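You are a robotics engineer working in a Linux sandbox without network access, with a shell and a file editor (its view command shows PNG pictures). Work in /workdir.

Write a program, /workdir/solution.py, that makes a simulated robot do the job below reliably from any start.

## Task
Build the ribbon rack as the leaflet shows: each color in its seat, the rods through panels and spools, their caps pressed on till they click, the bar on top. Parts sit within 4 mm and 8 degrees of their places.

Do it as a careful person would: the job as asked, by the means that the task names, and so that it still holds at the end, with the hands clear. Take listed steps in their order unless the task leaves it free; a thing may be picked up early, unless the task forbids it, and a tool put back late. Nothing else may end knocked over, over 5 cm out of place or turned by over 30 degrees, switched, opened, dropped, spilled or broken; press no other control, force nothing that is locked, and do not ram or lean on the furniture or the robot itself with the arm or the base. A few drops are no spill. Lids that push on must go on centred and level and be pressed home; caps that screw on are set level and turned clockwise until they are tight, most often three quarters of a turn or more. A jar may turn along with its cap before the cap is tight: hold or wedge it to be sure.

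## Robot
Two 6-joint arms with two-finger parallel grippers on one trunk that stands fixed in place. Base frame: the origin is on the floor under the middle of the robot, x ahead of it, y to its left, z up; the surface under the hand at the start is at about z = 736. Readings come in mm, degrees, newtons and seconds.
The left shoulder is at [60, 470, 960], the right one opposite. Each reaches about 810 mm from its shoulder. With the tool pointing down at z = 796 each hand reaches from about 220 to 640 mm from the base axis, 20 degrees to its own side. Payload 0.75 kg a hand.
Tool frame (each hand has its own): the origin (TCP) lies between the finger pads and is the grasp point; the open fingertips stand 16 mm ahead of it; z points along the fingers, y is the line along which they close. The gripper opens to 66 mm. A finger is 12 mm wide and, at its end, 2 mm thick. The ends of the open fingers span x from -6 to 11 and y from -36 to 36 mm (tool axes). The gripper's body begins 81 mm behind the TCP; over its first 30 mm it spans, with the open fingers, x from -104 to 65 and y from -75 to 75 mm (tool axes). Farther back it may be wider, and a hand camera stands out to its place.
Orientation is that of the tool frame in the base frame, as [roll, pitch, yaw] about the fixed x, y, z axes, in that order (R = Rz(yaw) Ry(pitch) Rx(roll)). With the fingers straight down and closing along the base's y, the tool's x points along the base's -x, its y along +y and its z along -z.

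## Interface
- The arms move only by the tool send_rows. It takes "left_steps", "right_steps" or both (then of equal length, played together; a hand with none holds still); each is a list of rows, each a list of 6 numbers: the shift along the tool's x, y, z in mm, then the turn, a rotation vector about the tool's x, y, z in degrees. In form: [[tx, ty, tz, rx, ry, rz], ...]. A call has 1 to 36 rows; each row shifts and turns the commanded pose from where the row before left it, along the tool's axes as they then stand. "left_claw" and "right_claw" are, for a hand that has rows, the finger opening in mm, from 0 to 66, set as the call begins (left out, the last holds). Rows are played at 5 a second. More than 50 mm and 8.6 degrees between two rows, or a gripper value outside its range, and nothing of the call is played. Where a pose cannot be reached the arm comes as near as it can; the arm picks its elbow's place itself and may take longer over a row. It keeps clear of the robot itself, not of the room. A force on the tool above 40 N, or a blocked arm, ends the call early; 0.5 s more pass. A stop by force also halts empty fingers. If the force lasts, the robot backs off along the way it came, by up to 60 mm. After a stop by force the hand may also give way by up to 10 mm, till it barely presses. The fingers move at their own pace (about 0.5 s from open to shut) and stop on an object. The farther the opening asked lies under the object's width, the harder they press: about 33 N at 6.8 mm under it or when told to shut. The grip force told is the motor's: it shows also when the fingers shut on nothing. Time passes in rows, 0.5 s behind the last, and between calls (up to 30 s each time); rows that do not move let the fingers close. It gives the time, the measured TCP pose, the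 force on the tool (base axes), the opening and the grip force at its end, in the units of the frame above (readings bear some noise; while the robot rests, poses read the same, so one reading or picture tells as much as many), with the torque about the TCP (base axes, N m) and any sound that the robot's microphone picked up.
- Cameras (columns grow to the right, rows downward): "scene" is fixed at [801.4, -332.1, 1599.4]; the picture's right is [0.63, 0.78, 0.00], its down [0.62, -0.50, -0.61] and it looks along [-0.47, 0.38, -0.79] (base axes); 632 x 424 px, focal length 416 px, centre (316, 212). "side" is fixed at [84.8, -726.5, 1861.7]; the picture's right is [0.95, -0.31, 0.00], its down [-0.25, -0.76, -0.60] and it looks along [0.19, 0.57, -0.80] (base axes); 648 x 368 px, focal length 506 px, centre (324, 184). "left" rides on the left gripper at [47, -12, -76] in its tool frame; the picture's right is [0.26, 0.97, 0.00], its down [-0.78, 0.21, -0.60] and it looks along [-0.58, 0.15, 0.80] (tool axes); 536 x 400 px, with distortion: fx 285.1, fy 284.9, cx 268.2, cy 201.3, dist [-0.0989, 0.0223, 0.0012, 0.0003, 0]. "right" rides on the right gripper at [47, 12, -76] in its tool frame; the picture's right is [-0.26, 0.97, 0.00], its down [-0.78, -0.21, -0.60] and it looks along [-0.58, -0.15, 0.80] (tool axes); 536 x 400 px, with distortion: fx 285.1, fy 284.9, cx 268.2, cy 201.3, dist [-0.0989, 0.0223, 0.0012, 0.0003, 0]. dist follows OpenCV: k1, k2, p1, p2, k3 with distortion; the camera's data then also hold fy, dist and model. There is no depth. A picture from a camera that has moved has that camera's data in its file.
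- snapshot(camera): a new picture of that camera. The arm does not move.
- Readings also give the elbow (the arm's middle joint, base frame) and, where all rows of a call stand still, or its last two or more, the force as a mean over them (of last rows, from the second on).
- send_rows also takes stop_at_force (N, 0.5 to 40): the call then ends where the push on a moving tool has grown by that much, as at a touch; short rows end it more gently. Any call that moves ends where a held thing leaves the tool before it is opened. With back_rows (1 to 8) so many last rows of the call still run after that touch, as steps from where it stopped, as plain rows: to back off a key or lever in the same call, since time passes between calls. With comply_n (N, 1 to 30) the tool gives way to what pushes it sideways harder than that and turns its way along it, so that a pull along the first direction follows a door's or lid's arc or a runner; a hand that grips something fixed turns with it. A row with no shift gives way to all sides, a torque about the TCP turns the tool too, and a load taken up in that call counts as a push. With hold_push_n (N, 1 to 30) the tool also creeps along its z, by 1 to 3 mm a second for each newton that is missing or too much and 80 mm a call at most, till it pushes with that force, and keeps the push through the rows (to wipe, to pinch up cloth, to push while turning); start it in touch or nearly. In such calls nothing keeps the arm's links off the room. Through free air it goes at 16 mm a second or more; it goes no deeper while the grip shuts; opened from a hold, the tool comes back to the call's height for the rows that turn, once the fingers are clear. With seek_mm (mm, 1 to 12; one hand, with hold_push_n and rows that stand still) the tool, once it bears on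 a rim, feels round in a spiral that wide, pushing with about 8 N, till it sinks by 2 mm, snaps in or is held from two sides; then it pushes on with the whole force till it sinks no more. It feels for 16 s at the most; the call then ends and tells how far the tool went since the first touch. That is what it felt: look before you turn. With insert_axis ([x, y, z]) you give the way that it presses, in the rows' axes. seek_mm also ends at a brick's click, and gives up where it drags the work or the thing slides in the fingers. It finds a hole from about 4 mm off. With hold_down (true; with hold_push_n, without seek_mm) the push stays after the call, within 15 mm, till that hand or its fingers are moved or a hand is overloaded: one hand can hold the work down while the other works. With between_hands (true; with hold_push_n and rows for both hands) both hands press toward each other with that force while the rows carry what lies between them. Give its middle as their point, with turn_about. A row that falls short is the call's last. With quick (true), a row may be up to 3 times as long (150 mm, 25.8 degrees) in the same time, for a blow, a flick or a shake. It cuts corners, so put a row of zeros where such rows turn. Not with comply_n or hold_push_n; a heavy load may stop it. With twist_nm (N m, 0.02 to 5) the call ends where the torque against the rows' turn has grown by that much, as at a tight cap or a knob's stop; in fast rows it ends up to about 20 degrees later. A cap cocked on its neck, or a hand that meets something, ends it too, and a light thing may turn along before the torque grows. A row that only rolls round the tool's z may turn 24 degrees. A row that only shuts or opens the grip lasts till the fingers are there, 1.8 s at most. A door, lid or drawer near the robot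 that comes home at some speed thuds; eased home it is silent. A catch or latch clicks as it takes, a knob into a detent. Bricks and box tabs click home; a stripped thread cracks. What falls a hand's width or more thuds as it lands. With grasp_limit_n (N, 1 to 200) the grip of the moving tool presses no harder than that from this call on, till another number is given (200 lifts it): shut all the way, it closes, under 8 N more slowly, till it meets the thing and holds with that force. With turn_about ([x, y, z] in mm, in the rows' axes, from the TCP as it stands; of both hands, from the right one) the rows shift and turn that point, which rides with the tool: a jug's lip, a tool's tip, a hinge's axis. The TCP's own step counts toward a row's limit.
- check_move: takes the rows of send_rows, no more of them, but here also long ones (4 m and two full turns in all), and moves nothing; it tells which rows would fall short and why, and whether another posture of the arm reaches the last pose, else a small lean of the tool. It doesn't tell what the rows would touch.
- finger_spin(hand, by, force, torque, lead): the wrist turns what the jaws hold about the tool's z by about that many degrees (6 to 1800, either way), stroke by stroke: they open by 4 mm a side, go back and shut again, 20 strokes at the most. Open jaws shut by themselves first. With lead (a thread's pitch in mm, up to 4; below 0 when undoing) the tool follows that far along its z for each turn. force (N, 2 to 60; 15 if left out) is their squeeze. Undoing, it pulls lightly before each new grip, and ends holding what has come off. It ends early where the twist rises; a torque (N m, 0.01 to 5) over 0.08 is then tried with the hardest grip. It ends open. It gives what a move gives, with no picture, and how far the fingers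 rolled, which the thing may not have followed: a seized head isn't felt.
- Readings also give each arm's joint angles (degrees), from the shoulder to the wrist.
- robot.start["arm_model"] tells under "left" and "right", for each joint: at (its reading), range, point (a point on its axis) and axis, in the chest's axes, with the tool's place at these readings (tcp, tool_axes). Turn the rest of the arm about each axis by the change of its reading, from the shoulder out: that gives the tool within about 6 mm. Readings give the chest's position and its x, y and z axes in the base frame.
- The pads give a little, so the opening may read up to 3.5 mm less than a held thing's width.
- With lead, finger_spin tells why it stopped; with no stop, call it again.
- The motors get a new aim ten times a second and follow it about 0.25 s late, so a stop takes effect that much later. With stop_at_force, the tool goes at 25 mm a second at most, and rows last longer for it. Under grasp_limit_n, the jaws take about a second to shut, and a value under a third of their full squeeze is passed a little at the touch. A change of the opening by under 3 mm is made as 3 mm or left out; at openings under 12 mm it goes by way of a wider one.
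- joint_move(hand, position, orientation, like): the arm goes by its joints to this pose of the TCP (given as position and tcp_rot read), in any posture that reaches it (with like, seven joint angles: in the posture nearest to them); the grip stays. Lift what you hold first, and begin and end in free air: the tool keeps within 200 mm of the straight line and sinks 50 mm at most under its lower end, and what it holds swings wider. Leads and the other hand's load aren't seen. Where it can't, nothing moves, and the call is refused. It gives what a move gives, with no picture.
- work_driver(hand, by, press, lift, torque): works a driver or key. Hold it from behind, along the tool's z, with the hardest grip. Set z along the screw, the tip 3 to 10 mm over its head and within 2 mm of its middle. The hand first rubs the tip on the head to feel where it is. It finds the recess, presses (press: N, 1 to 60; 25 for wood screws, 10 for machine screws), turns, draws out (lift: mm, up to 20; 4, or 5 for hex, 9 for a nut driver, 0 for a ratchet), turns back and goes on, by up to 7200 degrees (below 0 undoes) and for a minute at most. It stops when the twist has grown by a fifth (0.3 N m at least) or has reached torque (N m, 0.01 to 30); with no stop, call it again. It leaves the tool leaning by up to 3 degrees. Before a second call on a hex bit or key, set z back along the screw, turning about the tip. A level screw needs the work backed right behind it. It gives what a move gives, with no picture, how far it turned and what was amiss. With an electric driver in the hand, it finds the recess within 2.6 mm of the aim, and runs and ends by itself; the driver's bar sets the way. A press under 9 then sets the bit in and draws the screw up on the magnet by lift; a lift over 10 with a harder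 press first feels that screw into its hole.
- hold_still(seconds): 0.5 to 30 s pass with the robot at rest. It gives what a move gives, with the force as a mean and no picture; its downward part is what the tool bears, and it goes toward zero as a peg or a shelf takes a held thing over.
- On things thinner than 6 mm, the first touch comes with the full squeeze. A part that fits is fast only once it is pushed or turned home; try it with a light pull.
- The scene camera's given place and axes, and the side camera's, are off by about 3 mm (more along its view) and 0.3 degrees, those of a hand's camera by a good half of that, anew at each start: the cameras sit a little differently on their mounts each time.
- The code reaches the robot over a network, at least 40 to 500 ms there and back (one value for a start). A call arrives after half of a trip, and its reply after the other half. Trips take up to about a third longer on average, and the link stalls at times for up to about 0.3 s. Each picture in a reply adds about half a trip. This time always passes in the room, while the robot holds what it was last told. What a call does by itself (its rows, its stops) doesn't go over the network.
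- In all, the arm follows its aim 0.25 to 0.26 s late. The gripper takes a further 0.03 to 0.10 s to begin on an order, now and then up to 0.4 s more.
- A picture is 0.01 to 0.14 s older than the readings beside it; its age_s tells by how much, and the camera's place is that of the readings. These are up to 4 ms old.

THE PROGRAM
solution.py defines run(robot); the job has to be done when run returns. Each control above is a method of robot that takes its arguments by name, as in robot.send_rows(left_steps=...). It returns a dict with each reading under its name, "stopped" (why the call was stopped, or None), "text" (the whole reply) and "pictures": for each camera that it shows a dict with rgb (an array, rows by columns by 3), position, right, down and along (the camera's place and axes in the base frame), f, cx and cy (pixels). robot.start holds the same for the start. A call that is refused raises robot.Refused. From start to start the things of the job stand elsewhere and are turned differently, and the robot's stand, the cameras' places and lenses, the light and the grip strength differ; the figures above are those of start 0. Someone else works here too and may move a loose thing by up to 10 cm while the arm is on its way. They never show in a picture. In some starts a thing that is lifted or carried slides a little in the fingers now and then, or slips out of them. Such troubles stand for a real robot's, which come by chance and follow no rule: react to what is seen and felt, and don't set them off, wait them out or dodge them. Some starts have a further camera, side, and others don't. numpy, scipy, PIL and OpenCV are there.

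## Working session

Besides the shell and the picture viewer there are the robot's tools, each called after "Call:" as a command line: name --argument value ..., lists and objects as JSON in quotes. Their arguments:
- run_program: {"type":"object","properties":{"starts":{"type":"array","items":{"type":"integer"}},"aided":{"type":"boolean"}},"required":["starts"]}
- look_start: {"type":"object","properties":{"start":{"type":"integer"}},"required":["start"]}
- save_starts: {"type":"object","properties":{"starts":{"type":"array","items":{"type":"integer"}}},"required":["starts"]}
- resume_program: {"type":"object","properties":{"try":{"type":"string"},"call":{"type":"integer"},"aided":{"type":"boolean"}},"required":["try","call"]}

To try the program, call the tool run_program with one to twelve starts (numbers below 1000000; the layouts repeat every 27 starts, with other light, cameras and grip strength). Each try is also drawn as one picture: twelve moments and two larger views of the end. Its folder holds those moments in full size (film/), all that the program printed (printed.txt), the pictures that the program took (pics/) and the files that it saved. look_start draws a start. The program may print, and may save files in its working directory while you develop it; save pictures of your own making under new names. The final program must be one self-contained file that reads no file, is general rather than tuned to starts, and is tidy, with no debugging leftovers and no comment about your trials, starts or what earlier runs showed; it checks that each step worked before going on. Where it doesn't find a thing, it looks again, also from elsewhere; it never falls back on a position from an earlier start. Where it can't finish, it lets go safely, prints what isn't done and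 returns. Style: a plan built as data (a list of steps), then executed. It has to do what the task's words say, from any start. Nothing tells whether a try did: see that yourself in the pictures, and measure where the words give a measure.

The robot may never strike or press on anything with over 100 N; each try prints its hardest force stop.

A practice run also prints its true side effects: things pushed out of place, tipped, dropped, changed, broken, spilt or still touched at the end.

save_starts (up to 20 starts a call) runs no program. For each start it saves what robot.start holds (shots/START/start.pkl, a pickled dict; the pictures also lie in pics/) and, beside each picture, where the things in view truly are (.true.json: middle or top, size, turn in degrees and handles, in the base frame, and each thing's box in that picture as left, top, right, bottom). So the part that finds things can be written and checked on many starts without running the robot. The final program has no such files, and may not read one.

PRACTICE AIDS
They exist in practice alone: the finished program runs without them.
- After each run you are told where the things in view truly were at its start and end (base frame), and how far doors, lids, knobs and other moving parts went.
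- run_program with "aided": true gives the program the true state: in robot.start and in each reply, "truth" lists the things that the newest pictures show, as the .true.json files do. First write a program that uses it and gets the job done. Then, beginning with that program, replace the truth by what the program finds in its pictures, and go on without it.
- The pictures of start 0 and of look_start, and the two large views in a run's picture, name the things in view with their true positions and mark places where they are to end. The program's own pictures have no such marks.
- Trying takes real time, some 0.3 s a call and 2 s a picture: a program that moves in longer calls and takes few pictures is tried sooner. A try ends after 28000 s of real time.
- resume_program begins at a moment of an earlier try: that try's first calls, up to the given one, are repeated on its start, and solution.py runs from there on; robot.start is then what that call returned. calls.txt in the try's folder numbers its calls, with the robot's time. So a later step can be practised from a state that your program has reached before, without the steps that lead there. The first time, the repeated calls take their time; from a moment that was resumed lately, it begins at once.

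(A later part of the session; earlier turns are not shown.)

```bash
cd /workdir/dev && wc -l src/*.py && cat src/85_build.py src/90_plan.py
```

```text
   90 src/00_head.py
   75 src/10_solids.py
  132 src/20_kit.py
  183 src/30_picture.py
   55 src/40_kin.py
  159 src/50_world.py
  234 src/60_sight.py
   84 src/70_drive.py
   86 src/72_reach.py
   73 src/75_body.py
  186 src/80_moves.py
  137 src/82_choose.py
  284 src/85_build.py
   45 src/90_plan.py
 1823 total
# ---------------------------------------------------------------------------------------------------
# The steps of the job

# Per kind of part: its points that enter a seat first, how truly they have to come (along the seat's axes),
# and whether the other hand has to watch.
Fitting = collections.namedtuple("Fitting", "points tolerance watched")
FITTING = dict(
    base=Fitting([(0, 0, 0)], (3, 3, 2), False),
    spool=Fitting([(0, -14, -18), (0, 14, -18)], (0.9, 1.5, 2), False),
    panel=Fitting([(0, -25, -TENON_LENGTH), (0, 25, -TENON_LENGTH)], (0.6, 0.65, 1.8), True),
    rod=Fitting([(ROD_LENGTH, 0, 0)], (2, 1, 1), False),
    cap=Fitting([(-8.5, 0, 0)], (2, 0.8, 0.8), False),
    bar=Fitting([(-PANEL_X, 0, 0), (PANEL_X, 0, 0)], (0.8, 0.6, 1.8), True))
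PRESSES = (0, 4, 8, 12, 16, 20, 24, 28)  # N
IN_PLACE = play(3, 6)
AWKWARD, ATTEMPTS = 12.0, 8


def off_axis(name, pose, seat):
    """The angle by which a part is turned from the nearest of its symmetric poses in a seat."""
    turned = inverse(pose) @ seat.pose @ HANDLING[kind_of(name)].symmetries
    return Rotation.from_matrix(turned[:, :3, :3]).magnitude().min()


def nudge(name, seat, attempt, distance):
    """A small motion in the holder's axes for a part that has caught: a shift, or a tilt if it is far in."""
    aside = 0.35 * attempt ** 0.8 * turn(seat.way, 2.4 * attempt)[:3, 1] * FITTING[kind_of(name)].tolerance
    depth = seat.entry - distance
    if depth < 40:
        return shift(*aside)
    pivot = shift(*seat.pose[:3, 3] - seat.way * depth / 4)
    return pivot @ from_step(np.r_[0, 0, 0, np.cross(3 * aside / depth, seat.way)]) @ inverse(pivot)


class Builder(Chooser):
    """Carries out the steps of the plan."""

    def find_missing(self):
        """Looks for all things whose place is not known."""
        missing = [name for name in SEARCH_ORDER if name not in self.world.parent]
        if missing:
            self.search(missing, if_seen=[] if self.bare.any() else ["printer"])
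        if self.world.parent["base"] == "table" and self.world.pose("base")[1, 0] > 0:
            self.world.hand_over("base", "table", turn(Z, np.pi))

    def offset(self, name, seat):
        """How far a part is from a seat, in the holder's axes."""
        return self.world.pose(name, seat.holder)[:3, 3] - seat.pose[:3, 3]

    def is_seated(self, name, seat):
        return (self.world.parent.get(name) == seat.holder and np.linalg.norm(self.offset(name, seat)) < IN_PLACE[0]
                and off_axis(name, self.world.local[name], seat) < IN_PLACE[3])

    def grips(self, hand, name):
        return -5 < self.world.opening[hand] - HANDLING[kind_of(name)].width < 3

    def grasp(self, hand, name, aim):
        """Shuts the fingers on a part, with the tool at that pose on it."""
        world, handling = self.world, HANDLING[kind_of(name)]
        self.travel(hand, world.pose(name) @ aim @ shift(z=-HOVER))
        self.insist(self.look(hand, name), name, [play(0, 0), play(4, 8)])
        way = -(world.pose(name) @ aim)[:3, 2]
        self.approach(hand, world.pose(name) @ aim @ shift(z=-18), way, claw=handling.opening)
        self.look(hand, name)
        self.align(hand, world.pose(name) @ aim, way, np.eye(4), [(3, 0, 10)], (1.3, 1, 1.3))
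        self.set_claw(hand, 0)
        note("grasp", name, world.opening[hand], self.reply[f"{hand}_grip_force"])
        if not self.grips(hand, name):
            raise Trouble(f"the {name} is not between the fingers")

    def take(self, name, seat, transfer):
        """Picks a part up, or draws it out if it is stuck halfway into its seat."""
        world, hand = self.world, transfer.hand
        holder, along = world.parent[name], self.offset(name, seat) @ seat.way
        engaged = along < seat.entry and np.linalg.norm(self.offset(name, seat) - along * seat.way) < 5
        self.park(other(hand))
        self.grasp(hand, name, transfer.aim)
        tool, place = world.pose(hand), world.local[name]
        world.put(name, hand, inverse(transfer.grip), free_play(name, play(1.5, 2.5)))
        self.jostle(holder, 1.5)
        way_out = self.way_of(seat) * (seat.entry + STAND_OFF - along) if engaged else LIFT * Z
        self.slide(hand, shift(*way_out) @ tool, 1.5 * SLOW)
        try:
            self.look(hand, holder)
        except Trouble:  # the holder has come along: set both down again
            self.slide(hand, tool, SLOW, touching=True)
            world.put(name, holder, place, free_play(name, play(2, 4)))
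            raise
        note("in hand", step_between(inverse(transfer.grip), world.local[name]) / play(1, 1))

    def pick(self, name, seat):
        """Sees to it that a hand holds the part, or its twin if that is easier to get. Tells where it is to go."""
        transfer = self.choose(name, seat)
        twin = name.replace("first", "second")
        if twin != name and self.world.parent[name] == self.world.parent.get(twin) != "base":
            rival = self.choose(twin, seat)
            if rival.cost < transfer.cost:
                self.world.swap(name, twin)
                transfer = rival
        note("choice", transfer.cost, transfer.hand, transfer.seat.holder, transfer.seat.pose[:3, 3], "lean", np.arccos(-transfer.grip[2, 2]) / DEG)
        if np.isinf(transfer.cost):
            raise Trouble(f"the {name} is out of reach")
        if self.world.parent[name] not in HANDS:
            self.take(name, seat, transfer)
        return transfer

    def tool_at(self, name, transfer, distance, nudged=np.eye(4)):
        """The tool's pose that has the part so far before its seat."""
        return (self.world.pose(transfer.seat.holder) @ nudged @ shift(*distance * transfer.seat.way) @ transfer.goal
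                @ self.world.pose(transfer.hand, name))

    def lead_in(self, name, transfer):
        """Lines the held part up with its seat and moves it in. Where it catches, it comes again a little aside."""
        world, hand, seat, fitting = self.world, transfer.hand, transfer.seat, FITTING[kind_of(name)]
        tool_at, way = functools.partial(self.tool_at, name, transfer), self.way_of(seat)
        outside = tool_at(seat.entry + STAND_OFF)
        self.travel(hand, shift(z=12) @ outside)
        watched = fitting.watched and self.watch(other(hand), world.pose(name)[:3, 3] - 20 * Z)

        def distance_seen():
            if watched:
                self.look(other(hand), seat.holder)
            sight = self.look(hand, seat.holder)
            if kind_of(name) == "rod" and self.offset(name, seat) @ seat.way > seat.entry + 15:
                self.refit_tilt(sight, name)
            if not self.grips(hand, name):
                raise Trouble(f"the {name} has slipped out of the fingers")
            if np.any(np.array(gap_between(world.pose(hand, name), transfer.grip)) > (7, 10 * DEG)):
                raise Trouble(f"the {name} has slid in the fingers")
            return self.offset(name, seat) @ seat.way

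        distance = distance_seen()
        try:
            for attempt in range(8):
                nudged = nudge(name, seat, attempt, distance)
                if distance > seat.entry - min(12, seat.entry / 3):
                    self.approach(hand, tool_at(seat.entry + 8), way)
                    distance = distance_seen()
                    self.align(hand, tool_at(seat.entry + 2.5, nudged), way,
                               world.local[name] @ inverse(transfer.goal) @ seat.pose, *fitting[:2])
                for stage in [stage for stage in seat.stages if stage < min(distance, seat.entry)]:
                    self.slide(hand, tool_at(stage, nudged), SLOW if stage < 20 else 2 * SLOW, touching=True)
                    self.jostle(seat.holder, 1.5)
                    world.loosen(name, free_play(name, play(0.4, 0.3 if kind_of(name) == "rod" else 0.8)))
                    distance = distance_seen()
                    note(" stage", stage, self.offset(name, seat), step_between(seat.pose, world.pose(name, seat.holder) @ inverse(transfer.goal) @ seat.pose)[3:] / DEG)
                    if distance > stage + 3.5:
                        break
                    nudged = np.eye(4) if kind_of(name) == "rod" else nudged
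                else:
                    return
                note("CAUGHT", name, distance)
                self.slide(hand, tool_at(distance + 8), touching=True)
            raise Trouble(f"the {name} does not go in")
        except Trouble:  # back along the way in, so that the hand is free to rise
            if self.grips(hand, name):
                length = max(0, (outside - world.pose(hand))[:3, 3] @ way)
                self.slide(hand, shift(*length * way) @ world.pose(hand), touching=True)
            raise

    def open_and_leave(self, hand):
        self.set_claw(hand, min(WIDE_OPEN, self.world.opening[hand] + LET_GO + 1))
        self.slide(hand, self.world.pose(hand) @ shift(z=-HOVER))
        self.set_claw(hand, WIDE_OPEN)

    def inspect(self, hand, name):
        """Looks where a part has come to rest."""
        world, holder = self.world, self.world.parent[name]
        threaded = kind_of(name) == "rod" and holder == "base"
        sight = self.look(hand, holder)
        before = world.local[name]
        self.insist(sight, name, [play((3, 0.4, 0.4), 0.2), play((10, 0.6, 0.6), 0.3)] if threaded
                    else [play(1.2, 2), play(6, 12)])
        note("seated", name, (world.local[name] - before)[:3, 3], gap_between(world.local[name], before)[1] / DEG, sight.edge_match(world, [name]), sight.colour_match(world, [name]))

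    def let_go(self, name, transfer):
        self.world.put(name, transfer.seat.holder, transfer.goal, play(0, 0))
        self.jostle(transfer.seat.holder, 0.7)
        self.open_and_leave(transfer.hand)
        self.inspect(transfer.hand, name)

    def squeeze(self, aims, forces, way):
        """Takes both hands from one aim (joint readings) to another while their push on each other changes evenly."""
        rows = {}
        for hand in HANDS:
            push, point = -SIDE[hand] * way, apply(self.world.pose(hand), 10 * Z)
            twists = joint_twists(hand, self.world.true_joints(hand, self.world.joints[hand]))
            torques = np.outer(np.linspace(*forces, 6), twists.T @ np.r_[push, np.cross(point, push)] / 1000)
            start, *path = np.linspace(aims[0][hand], aims[1][hand], 6)
            rows[hand] = self.drives[hand].rows(start, path, torques)
        self.send(rows)

    def press_together(self, name, transfer):
        """Presses the cap in the right hand ever harder against the rod in the left. True if it has clicked."""
        world, way, clicks = self.world, self.way_of(transfer.seat), self.clicks
        home = dict(world.joints, right=world.readings_for("right", self.tool_at(name, transfer, 0)))
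        aims = [dict(world.joints), home]
        for forces in itertools.pairwise(PRESSES):
            self.squeeze(aims[-2:], forces, way)
            for hand in HANDS:
                note("squeeze", forces, hand, self.world.pose(hand, "base")[:3, 3], (home[hand] - self.world.joints[hand]) / DEG, self.reply[f"{hand}_ft_force"], self.world.opening[hand])
                note("SQ", json.dumps([hand, forces, self.world.joints[hand].tolist(), joints_for(hand, self.drives[hand].command).tolist(), self.reply[f"{hand}_ft_force"], self.reply[f"{hand}_wrist_torque"], home[hand].tolist(), way.tolist()]))
            aims.append({hand: aims[-1][hand] + 0.7 * (home[hand] - world.joints[hand]) for hand in HANDS})
            if self.clicks > clicks or not self.grips("right", name):
                break
        self.squeeze([aims[-2], dict(world.joints)], (forces[1], 0), way)
        for hand in HANDS:
            note("squeeze", 0, hand, self.world.pose(hand, "base")[:3, 3], (home[hand] - self.world.joints[hand]) / DEG, self.reply[f"{hand}_ft_force"], self.world.opening[hand])
        self.jostle("base", 3)
        return self.clicks > clicks

    def make_handy(self, name):
        """Moves the base if the hands cannot work at both its ends. True once they can."""
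        if self.world.parent[name] == "table" and self.awkwardness(self.world.local[name]) < AWKWARD:
            return True
        self.set_in(name, self.handy_place())
        return False

    def set_in(self, name, seat):
        """Moves a part to its seat, or one stop nearer to it. True once it is seen there."""
        if self.is_seated(name, seat):
            _, hand, aim, *_ = self.choose(name, seat)
            self.travel(hand, self.world.pose(name) @ aim @ shift(z=-HOVER))
            self.inspect(hand, name)
        else:
            transfer = self.pick(name, seat)
            self.lead_in(name, transfer)
            self.let_go(name, transfer)
        return self.is_seated(name, seat)

    def press_on(self, name, seat, rod):
        """Like set_in, for a cap: the left hand holds the rod against the push. True once it has clicked."""
        transfer, clicks = self.pick(name, seat), self.clicks
        if transfer.seat is seat:
            aims, costs = self.taking_costs("left", rod)
            self.grasp("left", rod, aims.reshape(-1, 4, 4)[np.argmin(costs + HANDLING["rod"].grip_costs)])
            self.jostle("base", 1.5)
        self.lead_in(name, transfer)
        if transfer.seat is seat:
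            self.press_together(name, transfer)
            self.open_and_leave("left")
        self.let_go(name, transfer)
        return self.clicks > clicks

    def stand_clear(self):
        """Lays down what the hands hold, and takes them out of the way."""
        for hand in HANDS:
            for name in self.world.things(hand):
                transfers = [self.choose(name, place) for place in self.stopovers(name)]
                for transfer in sorted(transfers, key=lambda transfer: transfer.cost)[:3]:
                    with contextlib.suppress(Trouble, self.robot.Refused):
                        if self.world.things(hand) and np.isfinite(transfer.cost):
                            self.lead_in(name, transfer)
                            self.let_go(name, transfer)
            with contextlib.suppress(Trouble, self.robot.Refused):
                self.park(hand)

    def recover(self):
        """Gets both hands into free air, and notes what they no longer hold."""
        world = self.world
        for hand in HANDS:
            for name in world.things(hand):
                if not self.grips(hand, name):
                    world.forget(name)
            with contextlib.suppress(Trouble, self.robot.Refused):
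                if not world.things(hand):
                    self.open_and_leave(hand)

    def carry_out(self, action, name, *details):
        """Works at a step of the plan till it is done."""
        self.setbacks = 0
        for _ in range(ATTEMPTS):
            try:
                self.find_missing()
                if getattr(self, action)(name, *details):
                    return
            except (Trouble, self.robot.Refused) as trouble:
                print(f"Trouble with the {name}: {trouble}")
                note("TROUBLE", trouble)
                self.setbacks += 1
                self.recover()
        raise Trouble(f"the {name} is not in its place after {ATTEMPTS} attempts")


# ---------------------------------------------------------------------------------------------------
# The plan, in the leaflet's order. In the base, x runs to the right and y to the back.

def spool_row(y, *colours):
    return [("set_in", f"{colour} spool", Seat(shift((number - 2) * SEAT_PITCH, y, AXIS_Z), Z, DIVIDER_HEIGHT))
            for number, colour in enumerate(colours)]


def panel_seat(x):
    return Seat(shift(x, 0, PANEL_Z), Z, TENON_LENGTH, (9, -0.5))


def rod_seat(y):
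    return Seat(shift(-PANEL_X - 5, y, AXIS_Z), -X, ROD_LENGTH, (155, 110, 65, 28, 8, -0.5), hands=["left"])


def cap_seat(y):
    return Seat(shift(CAP_X, y, AXIS_Z), X, CAP_BORE, (4,), hands=["right"])


PLAN = [
    ("make_handy", "base"),
    *spool_row(ROW_Y, "purple", "pink", "teal", "brown", "black"),
    *spool_row(-ROW_Y, "red", "orange", "yellow", "green", "blue"),
    ("set_in", "first panel", panel_seat(-PANEL_X)),
    ("set_in", "second panel", panel_seat(PANEL_X)),
    ("set_in", "first rod", rod_seat(ROW_Y)),
    ("set_in", "second rod", rod_seat(-ROW_Y)),
    ("press_on", "first cap", cap_seat(ROW_Y), "first rod"),
    ("press_on", "second cap", cap_seat(-ROW_Y), "second rod"),
    ("set_in", "bar", Seat(shift(z=PANEL_Z + NOTCH_Z - BAR_NOTCH), Z, PANEL_TOP - NOTCH_Z + BAR_NOTCH, (8, -0.5)))]
SEATS = {name: details[0] for _, name, *details in PLAN if details}


def run(robot):
    builder = Builder(robot)
    for number, step in enumerate(PLAN):
        try:
            builder.carry_out(*step)
        except Trouble as trouble:
            print(f"Giving up: {trouble}. Not in place: " + ", ".join(name for _, name, *_ in PLAN[number:]))
            break
    else:
        print("The rack is built.")
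    builder.stand_clear()
```

```bash
cd /workdir/dev && cat src/80_moves.py
```

```text
# ---------------------------------------------------------------------------------------------------
# Moving and looking

FAST, STEADY, SLOW = 32.0, 12.0, 4.0  # mm a row
HOVER, LIFT, STAND_OFF = 60.0, 45.0, 30.0  # before a part that is taken, over its holder, before its seat
RUN_UP, LEAST_RUN, WIDE_OPEN = 16.0, 0.4 * DEG, 66.0
WELL_MATCHED, UNMATCHED = 0.5, 0.22
LOOKOUTS = [(280, 200, 20, -12), (280, 280, -40, -12), (280, 360, 0, -12), (300, 450, 50, -5), (340, 200, -30, 0),
            (400, 330, -35, 0), (330, 560, 30, -12), (440, 380, -15, -10)]  # x, y outward, turn outward, lean
PARKING = (300, 440, 0, 0)
SEARCH_ORDER = ["stand", "second tray", "base", "cradle", "first tray", "bar",
                *(part for parts in PACKING.values() for part in parts)]
CONVINCING = collections.defaultdict(lambda: 0.35, base=0.46, tray=0.25, cradle=0.3)
RESTING = collections.defaultdict(
    lambda: [np.eye(4)],
    spool=[shift(z=23), shift(z=11.1) @ turn(Y, 90 * DEG)],
    cap=[shift(z=11), shift(z=8.5) @ turn(Y, 90 * DEG), shift(z=8.5) @ turn(Y, -90 * DEG)],
    rod=[shift(z=11) @ turn(Y, 2.4 * DEG)],
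    panel=[shift(z=TENON_LENGTH), shift(z=5) @ turn(Y, 90 * DEG)])


def lookout(hand, x, y, yaw, lean):
    return shift(x, -SIDE[hand] * y, 1060) @ turn(Z, -SIDE[hand] * yaw * DEG) @ turn(Y, np.pi - lean * DEG)


def other(hand):
    return HANDS[hand == "left"]


class Mover(Body):
    """Brings hands, and what they hold, to where they are wanted, by sight."""

    def room(self, hand, tools, balls, without=()):
        """How far spheres that ride on the tool stay from everything else, for each tool pose."""
        world = self.world
        obstacles = [(SHAPES[name], world.pose(name)) for name in world.things()
                     if not {hand, *without} & set(world.lineage(name))] + [(PLATFORM, np.eye(4))]
        if other(hand) not in without:
            obstacles += [(HAND_BULK, world.pose(other(hand))),
                          (FOREARM_BULK, link_frames(other(hand), world.joints[other(hand)])[0][2])]
        return clearance(tools, balls, obstacles, world.pose("table")[2, 3])

    def _line(self, hand, start, goal):
        step = step_between(start, goal)
        count = 1 + int(np.linalg.norm(step[:3]) / 10)
        return [np.clip(self.world.readings_for(hand, start @ from_step(step * share)),
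                        JOINT_RANGE[0] - 4 * DEG, JOINT_RANGE[1] + 4 * DEG) for share in np.arange(1, count + 1) / count]

    def slide(self, hand, goal, pace=STEADY, **how):
        """Moves the tool along a straight line."""
        self.follow(hand, self._line(hand, self.world.pose(hand), goal), pace, **how)

    def travel(self, hand, goal):
        """Swings the tool to a pose in free air, as high as it takes to pass over everything. Empty fingers open."""
        world, start = self.world, self.world.pose(hand)
        load = world.things(hand)
        balls = np.vstack([hand_balls(world.opening[hand] if load else WIDE_OPEN)]
                          + [part_balls(SHAPES[name], world.pose(name, hand)) for name in load])
        routes = []
        for height in world.pose("table")[2, 3] + np.arange(80 if load else 130, 330, 25):
            up, over = (shift(z=max(0, height - pose[2, 3])) @ pose for pose in (start, goal))
            rise, fall = self._line(hand, start, up), self._line(hand, over, over) + self._line(hand, over, goal)
            swing = list(np.linspace(rise[-1], fall[0], 24))
            tools = np.array([tool_pose(hand, world.true_joints(hand, joints)) for joints in swing])
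            routes.append((self.room(hand, tools, balls).min(), rise + swing + fall))
            if routes[-1][0] > 22:
                break
        self.regain_track(hand)
        for name in load:
            world.loosen(name, free_play(name, play(1, 1.5)))
        self.follow(hand, max(routes, key=lambda route: route[0])[1], FAST, None if load else WIDE_OPEN)

    def park(self, hand):
        if gap_between(self.world.pose(hand), lookout(hand, *PARKING))[0] > 50:
            self.travel(hand, lookout(hand, *PARKING))

    def approach(self, hand, goal, way, **how):
        """Comes to a tool pose from one side, by a run-up in which every joint turns and so takes up its friction."""
        end = self.world.readings_for(hand, goal)
        run = end - self.world.readings_for(hand, shift(*RUN_UP * way) @ goal)
        run = np.where(run < -LEAST_RUN / 5, -1, 1) * np.maximum(np.abs(run), LEAST_RUN)
        self.follow(hand, [end - run, end], STEADY, **how)

    def align(self, hand, goal, way, frame, points, tolerance):
        """Approaches a tool pose till some points, given in a frame that rides on the tool, are where it wants them."""
        blocked = 0
        for attempt in range(6):
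            self.approach(hand, goal, way)
            miss = apply(inverse(goal @ frame) @ self.world.pose(hand) @ frame, points) - points
            note("  align", np.abs(miss).max(0), miss.mean(0))
            if np.all(np.abs(miss) < np.multiply(tolerance, 1 + attempt / 5)):
                return
            blocked += np.abs(miss).max() > 4.5
            if blocked == 3:
                raise Trouble(f"something is in the {hand} hand's way")

    def pursue(self, sight, name, spreads):
        """Fits a thing with all on it, allowing for ever larger motions. False if the picture belies them all."""
        trials = []
        for spread in spreads:
            trial = self.world.copy()
            trial.loosen(name, free_play(name, spread))
            sight.fit(trial, trial.things(name))
            match, in_view = sight.edge_match(trial, trial.things(name))
            trials.append((match - 0.18 * len(trials), in_view, trial))
            if match > WELL_MATCHED or in_view < 0.1:
                break
        match, in_view, best = max(trials, key=lambda trial: trial[0])
        note("   pursue", name, np.array([t[0] for t in trials]), in_view, step_between(self.world.pose(name, sight.frame), best.pose(name, sight.frame)) / play(1, 1))
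        if match > UNMATCHED:
            self.world.become(best)
        return match > UNMATCHED or in_view < 0.2

    def look(self, camera, focus):
        """Takes a picture and corrects the world by it: first what the hand holds, then the focus, then the rest."""
        sight, world = self.snapshot(camera), self.world
        held, root = world.things("left") + world.things("right"), ["base", *world.lineage(focus)][-2]
        for name in sorted(dict.fromkeys([root, *held]), key=lambda name: world.parent[name] != camera):
            if name in held:
                self.pursue(sight, name, [play(0.15, 0.2), play(5, 12)])
            else:
                self.insist(sight, name, [play(0, 0), play((8, 8, 0), (0, 0, 5)) if name in PACKING else play(8, 15)])
        sight.fit(world, [name for name in world.things() if name not in held + world.things(root)])
        return sight

    def insist(self, sight, name, spreads):
        if not self.pursue(sight, name, spreads):
            self.world.forget(name)
            raise Trouble(f"the {name} is not where it was")

    def refit_tilt(self, sight, name):
        """Fits a held part anew, from many tilts about the line along which the fingers close."""
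        trials = []
        for angle in np.linspace(-12, 12, 21):
            trial = self.world.copy()
            trial.local[name] = shift(z=10) @ turn(Y, angle * DEG) @ shift(z=-10) @ trial.local[name]
            trial.loosen(name, free_play(name, play(0.7, 0.7)))
            sight.fit(trial, [name])
            trials.append((sight.edge_match(trial, [name])[0] - 0.004 * abs(angle), trial))
        note("   tilt", np.array([t[0] for t in trials]), step_between(self.world.local[name], max(trials, key=lambda trial: trial[0])[1].local[name]) / play(1, 1))
        self.world.become(max(trials, key=lambda trial: trial[0])[1])

    def jostle(self, name, mm):
        """Allows for a thing on the table having been pushed by about so much."""
        if name != "table":
            self.world.loosen(name, play((mm, mm, 0), (0, 0, 0.6 * mm)))

    def watch(self, hand, point):
        """Brings an empty hand to where its camera has a good view of a point. False if there is no such place."""
        views = np.array(list(itertools.product(range(-60, 61, 15), range(5, 56, 10), range(130, 260, 30))))
        tools = np.array([shift(*point) @ turn(Z, (90 * SIDE[hand] + side) * DEG) @ turn(Y, np.pi - lean * DEG)
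                          @ shift(0.35 * distance, 0, -distance) for side, lean, distance in views])
        costs = strain(hand, tools) + np.sum(((views - (0, 35, 130)) / (50, 30, 100)) ** 2, 1)
        costs[self.room(hand, tools, hand_balls(WIDE_OPEN)) < 35] = np.inf
        note("watch", views[costs.argmin()], costs.min())
        if np.isfinite(costs.min()):
            self.travel(hand, tools[costs.argmin()])
        return np.isfinite(costs.min())

    def search(self, names, if_seen=()):
        """Finds things on the table, looking from one lookout after the other."""
        world = self.world
        for number, place in enumerate(LOOKOUTS):
            for hand in HANDS:
                self.travel(hand, lookout(hand, *place))
            sights = [self.snapshot(camera) for camera in reversed(self.cameras)]
            for sight in sights:
                sight.fit(world, world.things())
            for name in (name for name in (*names, *if_seen) if not world.lineage(name)):
                homes = [(holder, parts[name]) for holder, parts in PACKING.items() if name in parts]
                homes += [("base", SEATS[name].pose)] if name in SEATS and name in world.local else []
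                guesses = [(sight.judge(guess, name), guess, sight) for sight in sights
                           for guess in sight.guesses(world, name, RESTING[kind_of(name)], homes)]
                quality, guess, source = max(guesses, key=lambda guess: guess[0], default=(0, None, None))
                note("search", name, number, np.round(sorted(g[0] for g in guesses)[::-1][:6], 2), source and source.frame)
                if quality > CONVINCING[kind_of(name)] * min(1, 1.2 - number / 12):
                    world.become(guess)
                    for sight in sights:
                        if sight is not source and sight.frame.split()[0] not in HANDS:
                            sight.fit(world, world.things(name))
            self.bare |= np.any([sight.bare_spots(world) for sight in sights[-len(HANDS):]], 0)
            if all(world.lineage(name) for name in names) and (number >= 2 or not if_seen):
                return
        raise Trouble("cannot find the " + ", ".join(name for name in names if not world.lineage(name)))
```

```bash
cd /workdir/dev && cat src/00_head.py src/20_kit.py src/75_body.py src/82_choose.py
```

```text
"""Builds the ribbon rack with two soft arms.

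The cameras' pictures are matched against models of the parts; one Kalman filter holds the places of
all things together with the errors of the arms and the cameras. The job is the list PLAN at the end
of this file. Lengths are in mm, angles in radians, forces in N.
"""
import collections
import contextlib
import copy
import functools
import itertools

import cv2
import numpy as np
from scipy.spatial.transform import Rotation

DEG = np.pi / 180
X, Y, Z = np.eye(3)
HANDS = ("left", "right")


class Trouble(Exception):
    """A step did not work out."""


# ---------------------------------------------------------------------------------------------------
# Rigid motions

def unit(v):
    return v / np.maximum(np.linalg.norm(v, axis=-1, keepdims=True), 1e-12)


def skew(v):
    return np.array([[0, -v[2], v[1]], [v[2], 0, -v[0]], [-v[1], v[0], 0]], float)


def shift(x=0.0, y=0.0, z=0.0):
    pose = np.eye(4)
    pose[:3, 3] = x, y, z
    return pose


def turn(axis, angle):
    k, pose = skew(axis), np.eye(4)
    pose[:3, :3] += np.sin(angle) * k + (1 - np.cos(angle)) * k @ k
    return pose


def inverse(pose):
    back = np.eye(4)
    back[:3, :3] = pose[:3, :3].T
    back[:3, 3] = -pose[:3, 3] @ pose[:3, :3]
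    return back


def apply(pose, points):
    return np.asarray(points, float) @ pose[:3, :3].T + pose[:3, 3]


def from_step(step):
    """The pose that a shift followed by a rotation vector leads to."""
    pose = turn(unit(np.asarray(step[3:], float)), np.linalg.norm(step[3:]))
    pose[:3, 3] = step[:3]
    return pose


def step_between(a, b):
    """The shift and rotation vector that lead from pose a to pose b, in the axes of a."""
    between = inverse(a) @ b
    return np.r_[between[:3, 3], Rotation.from_matrix(between[:3, :3]).as_rotvec()]


def gap_between(a, b):
    """Distance and angle between two poses."""
    step = step_between(a, b)
    return np.linalg.norm(step[:3]), np.linalg.norm(step[3:])


def adjoint(pose):
    """Maps a small step in the axes of the pose to the same motion in the axes that it is given in."""
    out = np.zeros((6, 6))
    out[:3, :3] = out[3:, 3:] = pose[:3, :3]
    out[:3, 3:] = skew(pose[:3, 3]) @ pose[:3, :3]
    return out


def heading(pose):
    return np.arctan2(pose[1, 0], pose[0, 0])


# ---------------------------------------------------------------------------------------------------
# The kit. Round parts have their axis along x; holders have their origin on the table.

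COLOURS = dict(  # as multiples of the table's grey
    table=(1, 1, 1), oak=(1.04, .79, .54), pine=(1, .8, .56), white=(.88, .84, .76), slate=(.42, .43, .47),
    bore=(.25, .21, .17), slot=(.45, .3, .17), finger=(.16, .15, .13), bulk=(.16, .15, .13), cap=(.3, .62, .58),
    red=(.85, .21, .16), orange=(1.15, .6, .17), yellow=(1.1, .9, .15), green=(.39, .73, .31),
    blue=(.26, .44, .87), purple=(.53, .29, .67), pink=(1.18, .72, .83), teal=(.2, .61, .58),
    brown=(.6, .35, .2), black=(.2, .18, .17), coal=(.26, .26, .26), flange=(.88, .84, .76), paper=(1.4, 1.4, 1.4))
STUFFS = list(COLOURS)
TABLE, BULK = STUFFS.index("table"), STUFFS.index("bulk")
PAINTED = [number for number, stuff in enumerate(STUFFS) if stuff not in ("bore", "slot", "finger", "flange")]
TABLE_LEVEL, DARK_LEVEL = 140.0, 8.0
LOG_COLOURS = np.log(np.array(list(COLOURS.values())) * TABLE_LEVEL + DARK_LEVEL)

PLATE_TOP, ROW_Y, SEAT_PITCH, PANEL_X = 18.0, 36.0, 26.2, 75.5
HOLE_Z, NOTCH_Z, PANEL_TOP, TENON_LENGTH = 22.8, 67.0, 81.0, 15.0
ROD_LENGTH, HEAD_LENGTH, BAR_NOTCH = 172.0, 17.4, 6.0
PANEL_Z, AXIS_Z, DIVIDER_HEIGHT, CAP_X, CAP_BORE = 18.6, 41.4, 14.0, 89.5, 11.0


def seats(y, z, count, height, stuff):
    """Two sloping rails with dividers between them."""
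    rail, end = ((10.4, 0), (20.3, 0), (20.3, 7.3), (17.2, 7.3)), count * SEAT_PITCH / 2 + 1.4
    ridge = ((-1.5, 0), (1.5, 0), (1.5, height - 4), (0.5, height), (-0.5, height), (-1.5, height - 4))
    return ([prism(-end, end, [(y + side * a, z + b) for a, b in rail], stuff) for side in (-1, 1)]
            + [Solid([[(x + a, y + side * 14, z + b) for a, b in ridge] for side in (-1, 1)], stuff)
               for x in (np.arange(count + 1) - count / 2) * SEAT_PITCH])


def base_shape():
    solids = [box((-100, 100), (-70, 70), (0, PLATE_TOP), "oak")]
    for side in (-1, 1):
        solids.append(box(side * PANEL_X + np.r_[-5.75, 5.75], (-25.8, 25.8), (17, PLATE_TOP + 0.02), "slot"))
        solids += seats(side * ROW_Y, PLATE_TOP, 5, DIVIDER_HEIGHT, "pine")
    return Shape(solids)


def spool_shape(colour):
    return Shape([drum(-10.4, 10.4, 21.7, colour), drum(-11.1, -9.7, 23, "flange"), drum(9.7, 11.1, 23, "flange"),
                  drum(-11.12, 11.12, 16.8, colour), drum(-11.14, 11.14, 9.5, "flange"),
                  drum(-11.16, 11.16, 6.2, "bore")])


def panel_shape():
    outline = [(-66, 0), (66, 0), (66, 45.3), (40.5, NOTCH_Z), (-40.5, NOTCH_Z), (-66, 45.3)]
    solids = [prism(-5, 5, outline, "white"), box((-5, 5), (-25, 25), (-TENON_LENGTH, 0), "white")]
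    for side in (-1, 1):
        ear = [(side * y, z) for y, z in ((6.75, NOTCH_Z), (40.5, NOTCH_Z), (24, PANEL_TOP), (6.75, PANEL_TOP))]
        solids += [prism(-5, 5, ear, "white"), drum(-5.02, 5.02, 4.5, "bore", side * ROW_Y, HOLE_Z)]
    return Shape(solids)


def rod_shape():
    shape = Shape([knob(0, -HEAD_LENGTH, 11, 2.5, "pine"),
                   lathed([(-1, 3.9), (ROD_LENGTH - 5.5, 3.9), (ROD_LENGTH, 1.7)], "pine")])
    shape.stress[shape.edges[:, 0, 0] > ROD_LENGTH - 6] = 8  # seen from the head, only the tip shows the tilt
    return shape


def cap_shape():
    return Shape([knob(-8.5, 8.5, 11, 2.7, "cap"), drum(-8.52, 0, 4, "finger")])


def bar_shape():
    feet = ((-94, -PANEL_X - 5.8), (5.8 - PANEL_X, PANEL_X - 5.8), (PANEL_X + 5.8, 94))
    return Shape([box((-94, 94), (-6, 6), (BAR_NOTCH, 18), "oak")]
                 + [box(xs, (-6, 6), (0, BAR_NOTCH), "oak") for xs in feet])


def tray_shape():
    return Shape([box((-123, 123), (-24, 24), (0, 5), "coal")] + seats(0, 5, 9, 7.5, "coal"))


def stand_shape():
    return Shape([box((-25, 75), (-60, 60), (0, 17.5), "slate"), box((75, 165), (-60, 60), (0, 7), "slate")]
                 + [box((120.5, 148.5), (y - 1.5, y + 1.5), (7, 10), "slate") for y in (-38.5, -19.5, 19.5, 38.5)])


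def cradle_shape():
    return Shape([box((-7.2, 163.5), (-40, 40), (0, 4.6), "slate")]
                 + [box((x - 4, x + 4), ys, (4.6, 21.8), "slate") for x in (16, 140.7)
                    for ys in ((-40, -30), (-22, 22), (30, 40))])


def printer_shape():
    return Shape([box((-55, 55), (-60, 60), (0, 70), "slate"), box((-87, 33), (-40, 40), (70, 71), "paper")])


@functools.lru_cache
def finger_shape(opening):
    """Both fingers in the tool's axes, from sections given as (z, least x, most x, inner face, outer face)."""
    def piece(side, stuff, *sections):
        return Solid([[(x, side * (opening / 2 + y), z) for x, y in ((a, near), (b, near), (b, far), (a, far))]
                      for z, a, b, near, far in sections], stuff)

    widest = (-41, -32, 33, 5, 27)
    return Shape([solid for side in (-1, 1) for solid in (
        piece(side, "finger", (16, -0.8, 9.6, 0, 0.3), (-20, -13.4, 15.7, 3.4, 19.5)),
        piece(side, "bulk", (-15, -14, 17, 2.7, 19), widest),
        piece(side, "bulk", widest, (-72, -28, 28, 7, 32)))])


def tray(*colours):
    return {f"{colour} spool": shift(2 * SEAT_PITCH * (place - 2), 0, 28.5) for place, colour in enumerate(colours)}


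PACKING = {  # what stands on the table, with the parts that come in it
    "base": {},
    "first tray": tray("teal", "yellow", "black", "red", "purple"),
    "second tray": tray("green", "brown", "orange", "pink", "blue"),
    "stand": {"first panel": shift(0, 0, 18.4), "second panel": shift(50, 0, 18.4),
              "first cap": shift(134.4, 29, 18.1), "second cap": shift(134.4, -29, 18.1)},
    "cradle": {"first rod": shift(0.8, 25.9, 20.4), "second rod": shift(0.8, -25.9, 20.4)},
    "bar": {},
    "printer": {}}


def kind_of(name):
    return name.split()[-1]


def shape_of(name):
    makers = dict(base=base_shape, tray=tray_shape, stand=stand_shape, cradle=cradle_shape, bar=bar_shape,
                  printer=printer_shape, panel=panel_shape, rod=rod_shape, cap=cap_shape,
                  spool=lambda: spool_shape(name.split()[0]))
    return makers[kind_of(name)]()


SHAPES = {name: shape_of(name) for holder, parts in PACKING.items() for name in (holder, *parts)}


HELD_UP = 11.0  # how far short a hand never falls in free air


class Body:
    """The robot's arms and cameras, and the world that their readings keep up to date."""

    def __init__(self, robot):
        self.robot, self.world, self.clicks = robot, World(), 0
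        self.cameras = [camera for camera in CAMERAS if camera in robot.start["pictures"]]
        self.bare = np.zeros(len(TABLE_SPOTS), bool)
        self._read(robot.start)
        self.drives = {hand: Drive(hand, self.world.joints[hand]) for hand in HANDS}
        for camera in self.cameras:
            sight = Sight(camera, Picture(robot.start["pictures"][camera]))
            if camera in HANDS:
                mount = inverse(self.world.pose(camera)) @ sight.picture.told_pose
                self.world.put(sight.frame, camera, mount, play((1.8, 1.8, 2.6), 0.2))
                sight.fit(self.world, [camera])
            else:
                self.world.put(sight.frame, None, sight.picture.told_pose, play((3, 3, 6), 0.35))

    def _read(self, reply):
        self.reply = reply
        self.clicks += any(sound in str(reply.get("heard")) for sound in ("snap", "click"))
        for hand in HANDS:
            pose = shift(*reply[f"{hand}_position"])
            pose[:3, :3] = Rotation.from_euler("xyz", reply[f"{hand}_tcp_rot"], degrees=True).as_matrix()
            joints = np.delete(reply[f"{hand}_joint angles"], 2) * DEG
            slopes = (adjoint(inverse(pose)) @ joint_twists(hand, joints))[:3]
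            joints += np.linalg.pinv(slopes) @ step_between(tool_pose(hand, joints), pose)[:3]
            self.world.read_arm(hand, joints, reply[f"{hand}_gripper_width"])

    def snapshot(self, camera):
        return Sight(camera, Picture(self.robot.snapshot(camera=camera)["pictures"][camera]))

    def send(self, rows, **claws):
        """Plays the rows of one hand or of both."""
        count = max(map(len, rows.values()))
        for first in range(0, count, MOST_ROWS):
            steps = {f"{hand}_steps": (own + [STILL] * (count - len(own)))[first:first + MOST_ROWS]
                     for hand, own in rows.items()}
            self._read(self.robot.send_rows(**steps, **{f"{hand}_claw": float(claws[hand]) for hand in claws}))
            if self.reply["stopped"] or "out of reach" in self.reply["text"]:
                for hand in rows:
                    self.drives[hand].lose_track(self.world.joints[hand])
                raise Trouble(f"a move was cut short: {self.reply['stopped'] or 'out of reach'}")

    def follow(self, hand, waypoints, pace, claw=None, touching=False):
        """Moves through joint readings."""
        drive, start = self.drives[hand], self.world.joints[hand]
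        self.send({hand: drive.rows(start, paced(hand, [start, *waypoints], pace))},
                  **({} if claw is None else {hand: claw}))
        began, aimed, ended = (tool_pose(hand, joints)[:3, 3]
                               for joints in (start, waypoints[-1], self.world.joints[hand]))
        if not touching and np.linalg.norm(aimed - ended) > HELD_UP:
            raise Trouble(f"something holds the {hand} hand up")
        if not touching or (np.linalg.norm(aimed - began) > 30 and (aimed - ended) @ unit(aimed - began) < 2):
            drive.learn(start, self.world.joints[hand])

    def set_claw(self, hand, opening):
        self.send({hand: [STILL] * 4}, **{hand: opening})

    def regain_track(self, hand):
        """In free air: sets the commanded pose to a known one, from which rows can be reckoned."""
        drive = self.drives[hand]
        if not drive.exact:
            angles = Rotation.from_matrix(drive.command[:3, :3]).as_euler("xyz", degrees=True)
            with contextlib.suppress(self.robot.Refused):
                self._read(self.robot.joint_move(hand=hand, position=drive.command[:3, 3].tolist(),
                                                 orientation=angles.tolist(), like=self.reply[f"{hand}_joint angles"]))
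                drive.exact = True


# ---------------------------------------------------------------------------------------------------
# Choosing hands and grips

# A part's pose in a holder, the direction from which it goes in there, over what length it is guided, at which
# distances from home its way in is checked, which hands may bring it, and a cost for resting there loosely.
Seat = collections.namedtuple("Seat", "pose way entry stages holder hands risk", defaults=[(-0.5,), "base", HANDS, 0])
# The tool's pose on the part before the fingers shut (aim) and after (grip), and the part's pose in the holder.
Transfer = collections.namedtuple("Transfer", "cost hand aim grip seat goal")
MOST_LEAN, STOPOVER_COST, LET_GO = 72 * DEG, 2.5, 10.0
BETWEEN_ROWS = [Seat(shift(x, 0, PLATE_TOP + TENON_LENGTH) @ turn(Z, 90 * DEG), Z, 45, (12, -1), risk=1.5)
                for x in (-25, 0, 25)]


class Chooser(Mover):
    """Finds out which hand can bring a part to its seat, and with which grip."""

    setbacks = 0  # in the step at hand; after one, other grips get a chance

    def way_of(self, seat):
        return self.world.pose(seat.holder)[:3, :3] @ seat.way

    def hold_costs(self, hand, name, tools, way_out, opening):
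        """For each tool pose on a part: the cost of being there, and of leaving with the part or without it."""
        lean = np.arccos(np.clip(-tools[..., 2, 2], -1, 1))
        costs, upright = np.full(lean.shape, np.inf), lean < MOST_LEAN
        if upright.any():
            tools = tools[upright]
            passed = np.array([tools, tools @ shift(z=-25), tools @ shift(z=-HOVER), shift(*way_out) @ tools])
            strains = strain(hand, passed)
            effort = (lean[upright] / (60 * DEG)) ** 2 + strains[0] + 0.4 * strains.max(0)
            shut = HANDLING[kind_of(name)].width - 3
            for poses, gap in zip([tools, *passed], (shut, opening, opening, WIDE_OPEN, shut)):
                fair = np.flatnonzero(np.isfinite(effort))
                room = self.room(hand, poses[fair], hand_balls(gap), (name, other(hand)))
                effort[fair] += np.where(room > 0.5, (np.maximum(0, 4.5 - room) / 3) ** 2, np.inf)
            costs[upright] = effort
        return costs

    def taking_costs(self, hand, name):
        """Tool poses on a part that lead to each of its grips (one column a grip), and what they cost."""
        handling = HANDLING[kind_of(name)]
        turns = (ROLLS[:, None] @ ENDS).reshape(-1, 4, 4) if name == "bar" else handling.symmetries
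        aims = turns[:, None] @ handling.grips
        return aims, self.hold_costs(hand, name, self.world.pose(name) @ aims, LIFT * Z, handling.opening)

    def putting_costs(self, hand, name, seat, grips, opening=None):
        """The cost of putting a part into a seat, for each of its symmetries and each of those grips."""
        handling = HANDLING[kind_of(name)]
        tools = self.world.pose(seat.holder) @ seat.pose @ handling.symmetries[:, None] @ grips
        way_out = self.way_of(seat) * (seat.entry + STAND_OFF)
        return (self.hold_costs(hand, name, tools, way_out, opening or handling.width + LET_GO)
                + (0 if hand in seat.hands else np.inf))

    def is_free(self, name, place, margin):
        """Whether a thing would stay so far from all others in that place, its holder apart."""
        world = self.world
        others = [(SHAPES[thing], world.pose(thing)) for thing in world.things() if thing not in (name, place.holder)]
        return clearance((world.pose(place.holder) @ place.pose)[None], part_balls(SHAPES[name], np.eye(4)), others, 0)[0] > margin

    def table_places(self, name, spots, headings, risk=0):
        """Places on the bare table where a thing fits."""
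        resting, (low, high) = RESTING[kind_of(name)][0], np.percentile(SHAPES[name].corners[:, :2], (0, 100), axis=0)
        for spot, angle in itertools.product(spots.reshape(-1, 2), headings):
            place = Seat(shift(*spot) @ turn(Z, angle * DEG) @ resting, Z, 20, (-1,), "table", risk=risk)
            local = apply(inverse(place.pose), TABLE_SPOTS)[:, :2]
            under = np.all((local > low - 10) & (local < high + 10), 1)
            if self.bare[under].mean() > 0.9 and self.is_free(name, place, 6):
                yield place

    def stopovers(self, name):
        """Free places where a part can wait to be taken anew."""
        kind = kind_of(name)
        places = [seat for part, seat in SEATS.items() if kind_of(part) == kind and part != name and seat.way[2]]
        places += [Seat(pose, Z, TENON_LENGTH, holder=holder) for holder, parts in PACKING.items()
                   for part, pose in parts.items() if kind_of(part) == kind]
        if kind == "panel":
            places += BETWEEN_ROWS
        if kind in ("cap", "bar"):
            places += self.table_places(name, grid((300, -120), (520, 150), 52), (-135, -90, -45), risk=3)
        return [place for place in places if self.world.lineage(place.holder) and self.is_free(name, place, 1)]

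    def choose(self, name, seat):
        """The best transfer of a part to a seat; or to a stopover, if no one grip serves well at both ends."""
        handling, holder = HANDLING[kind_of(name)], self.world.parent[name]
        if holder in HANDS:
            grips, grip_costs = self.world.pose(holder, name)[None], 0
            here = {holder: (grips[None], np.zeros((1, 1)))}
        else:
            whims = np.random.default_rng(self.setbacks).uniform(0, min(self.setbacks, 3) / 2, len(handling.grips))
            grips, grip_costs = handling.grips, handling.grip_costs + whims
            here = {hand: self.taking_costs(hand, name) for hand in HANDS}

        def transfer(hand, place, onward=0):
            (aims, taking), putting = here[hand], self.putting_costs(hand, name, place, grips)
            costs = taking.min(0) + putting.min(0) + grip_costs + onward
            best = costs.argmin()
            return Transfer(costs[best], hand, aims[taking[:, best].argmin(), best], grips[best], place,
                            place.pose @ handling.symmetries[putting[:, best].argmin()])

        def by_grip(place, opening=None):
            return np.array([self.putting_costs(hand, name, place, handling.grips, opening).min(0) for hand in HANDS])

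        choices, finish = [transfer(hand, seat) for hand in here], by_grip(seat)
        if min(choice.cost for choice in choices) > np.min(finish + handling.grip_costs) + STOPOVER_COST:
            places = self.stopovers(name)
            there = np.reshape([by_grip(place, handling.opening) for place in places], (-1, *finish.shape))
            tolls = STOPOVER_COST + np.array([place.risk for place in places])
            for _ in range(3):
                onward = np.min(there + handling.grip_costs + finish, (1, 2)) + tolls
                finish = np.minimum(finish, np.min(there + onward[:, None, None], 0, initial=np.inf))
            choices += [transfer(hand, place, cost) for place, cost in zip(places, onward) if np.isfinite(cost)
                        for hand in here if np.isfinite(here[hand][1].min())]
        return min(choices, key=lambda choice: choice.cost)

    def awkwardness(self, pose):
        """How hard it would be to put in the rods and the caps with the base in that pose on the table."""
        trial, cost = copy.copy(self), 0
        trial.world = self.world.copy()
        trial.world.put("base", "table", pose, SEATED)
        for name, seat in SEATS.items():
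            trial.world.put(name, "base", seat.pose, SEATED)
            if len(seat.hands) == 1 and np.isfinite(cost):
                handling = HANDLING[kind_of(name)]
                cost += np.min(trial.putting_costs(*seat.hands, name, seat, handling.grips) + handling.grip_costs)
        return cost

    def handy_place(self):
        """A place for the base that is easy to bring it to and easy to work at."""
        here = self.world.pose("base", "table")[:2, 3]
        places = list(self.table_places("base", grid((340, -100), (530, 230), 12), range(-114, -65, 8)))
        places.sort(key=lambda place: self.awkwardness(place.pose) + np.linalg.norm(place.pose[:2, 3] - here) / 200)
        for place in places[:30]:
            if np.isfinite(self.choose("base", place).cost):
                return place
        raise Trouble("there is no better place for the base")
```

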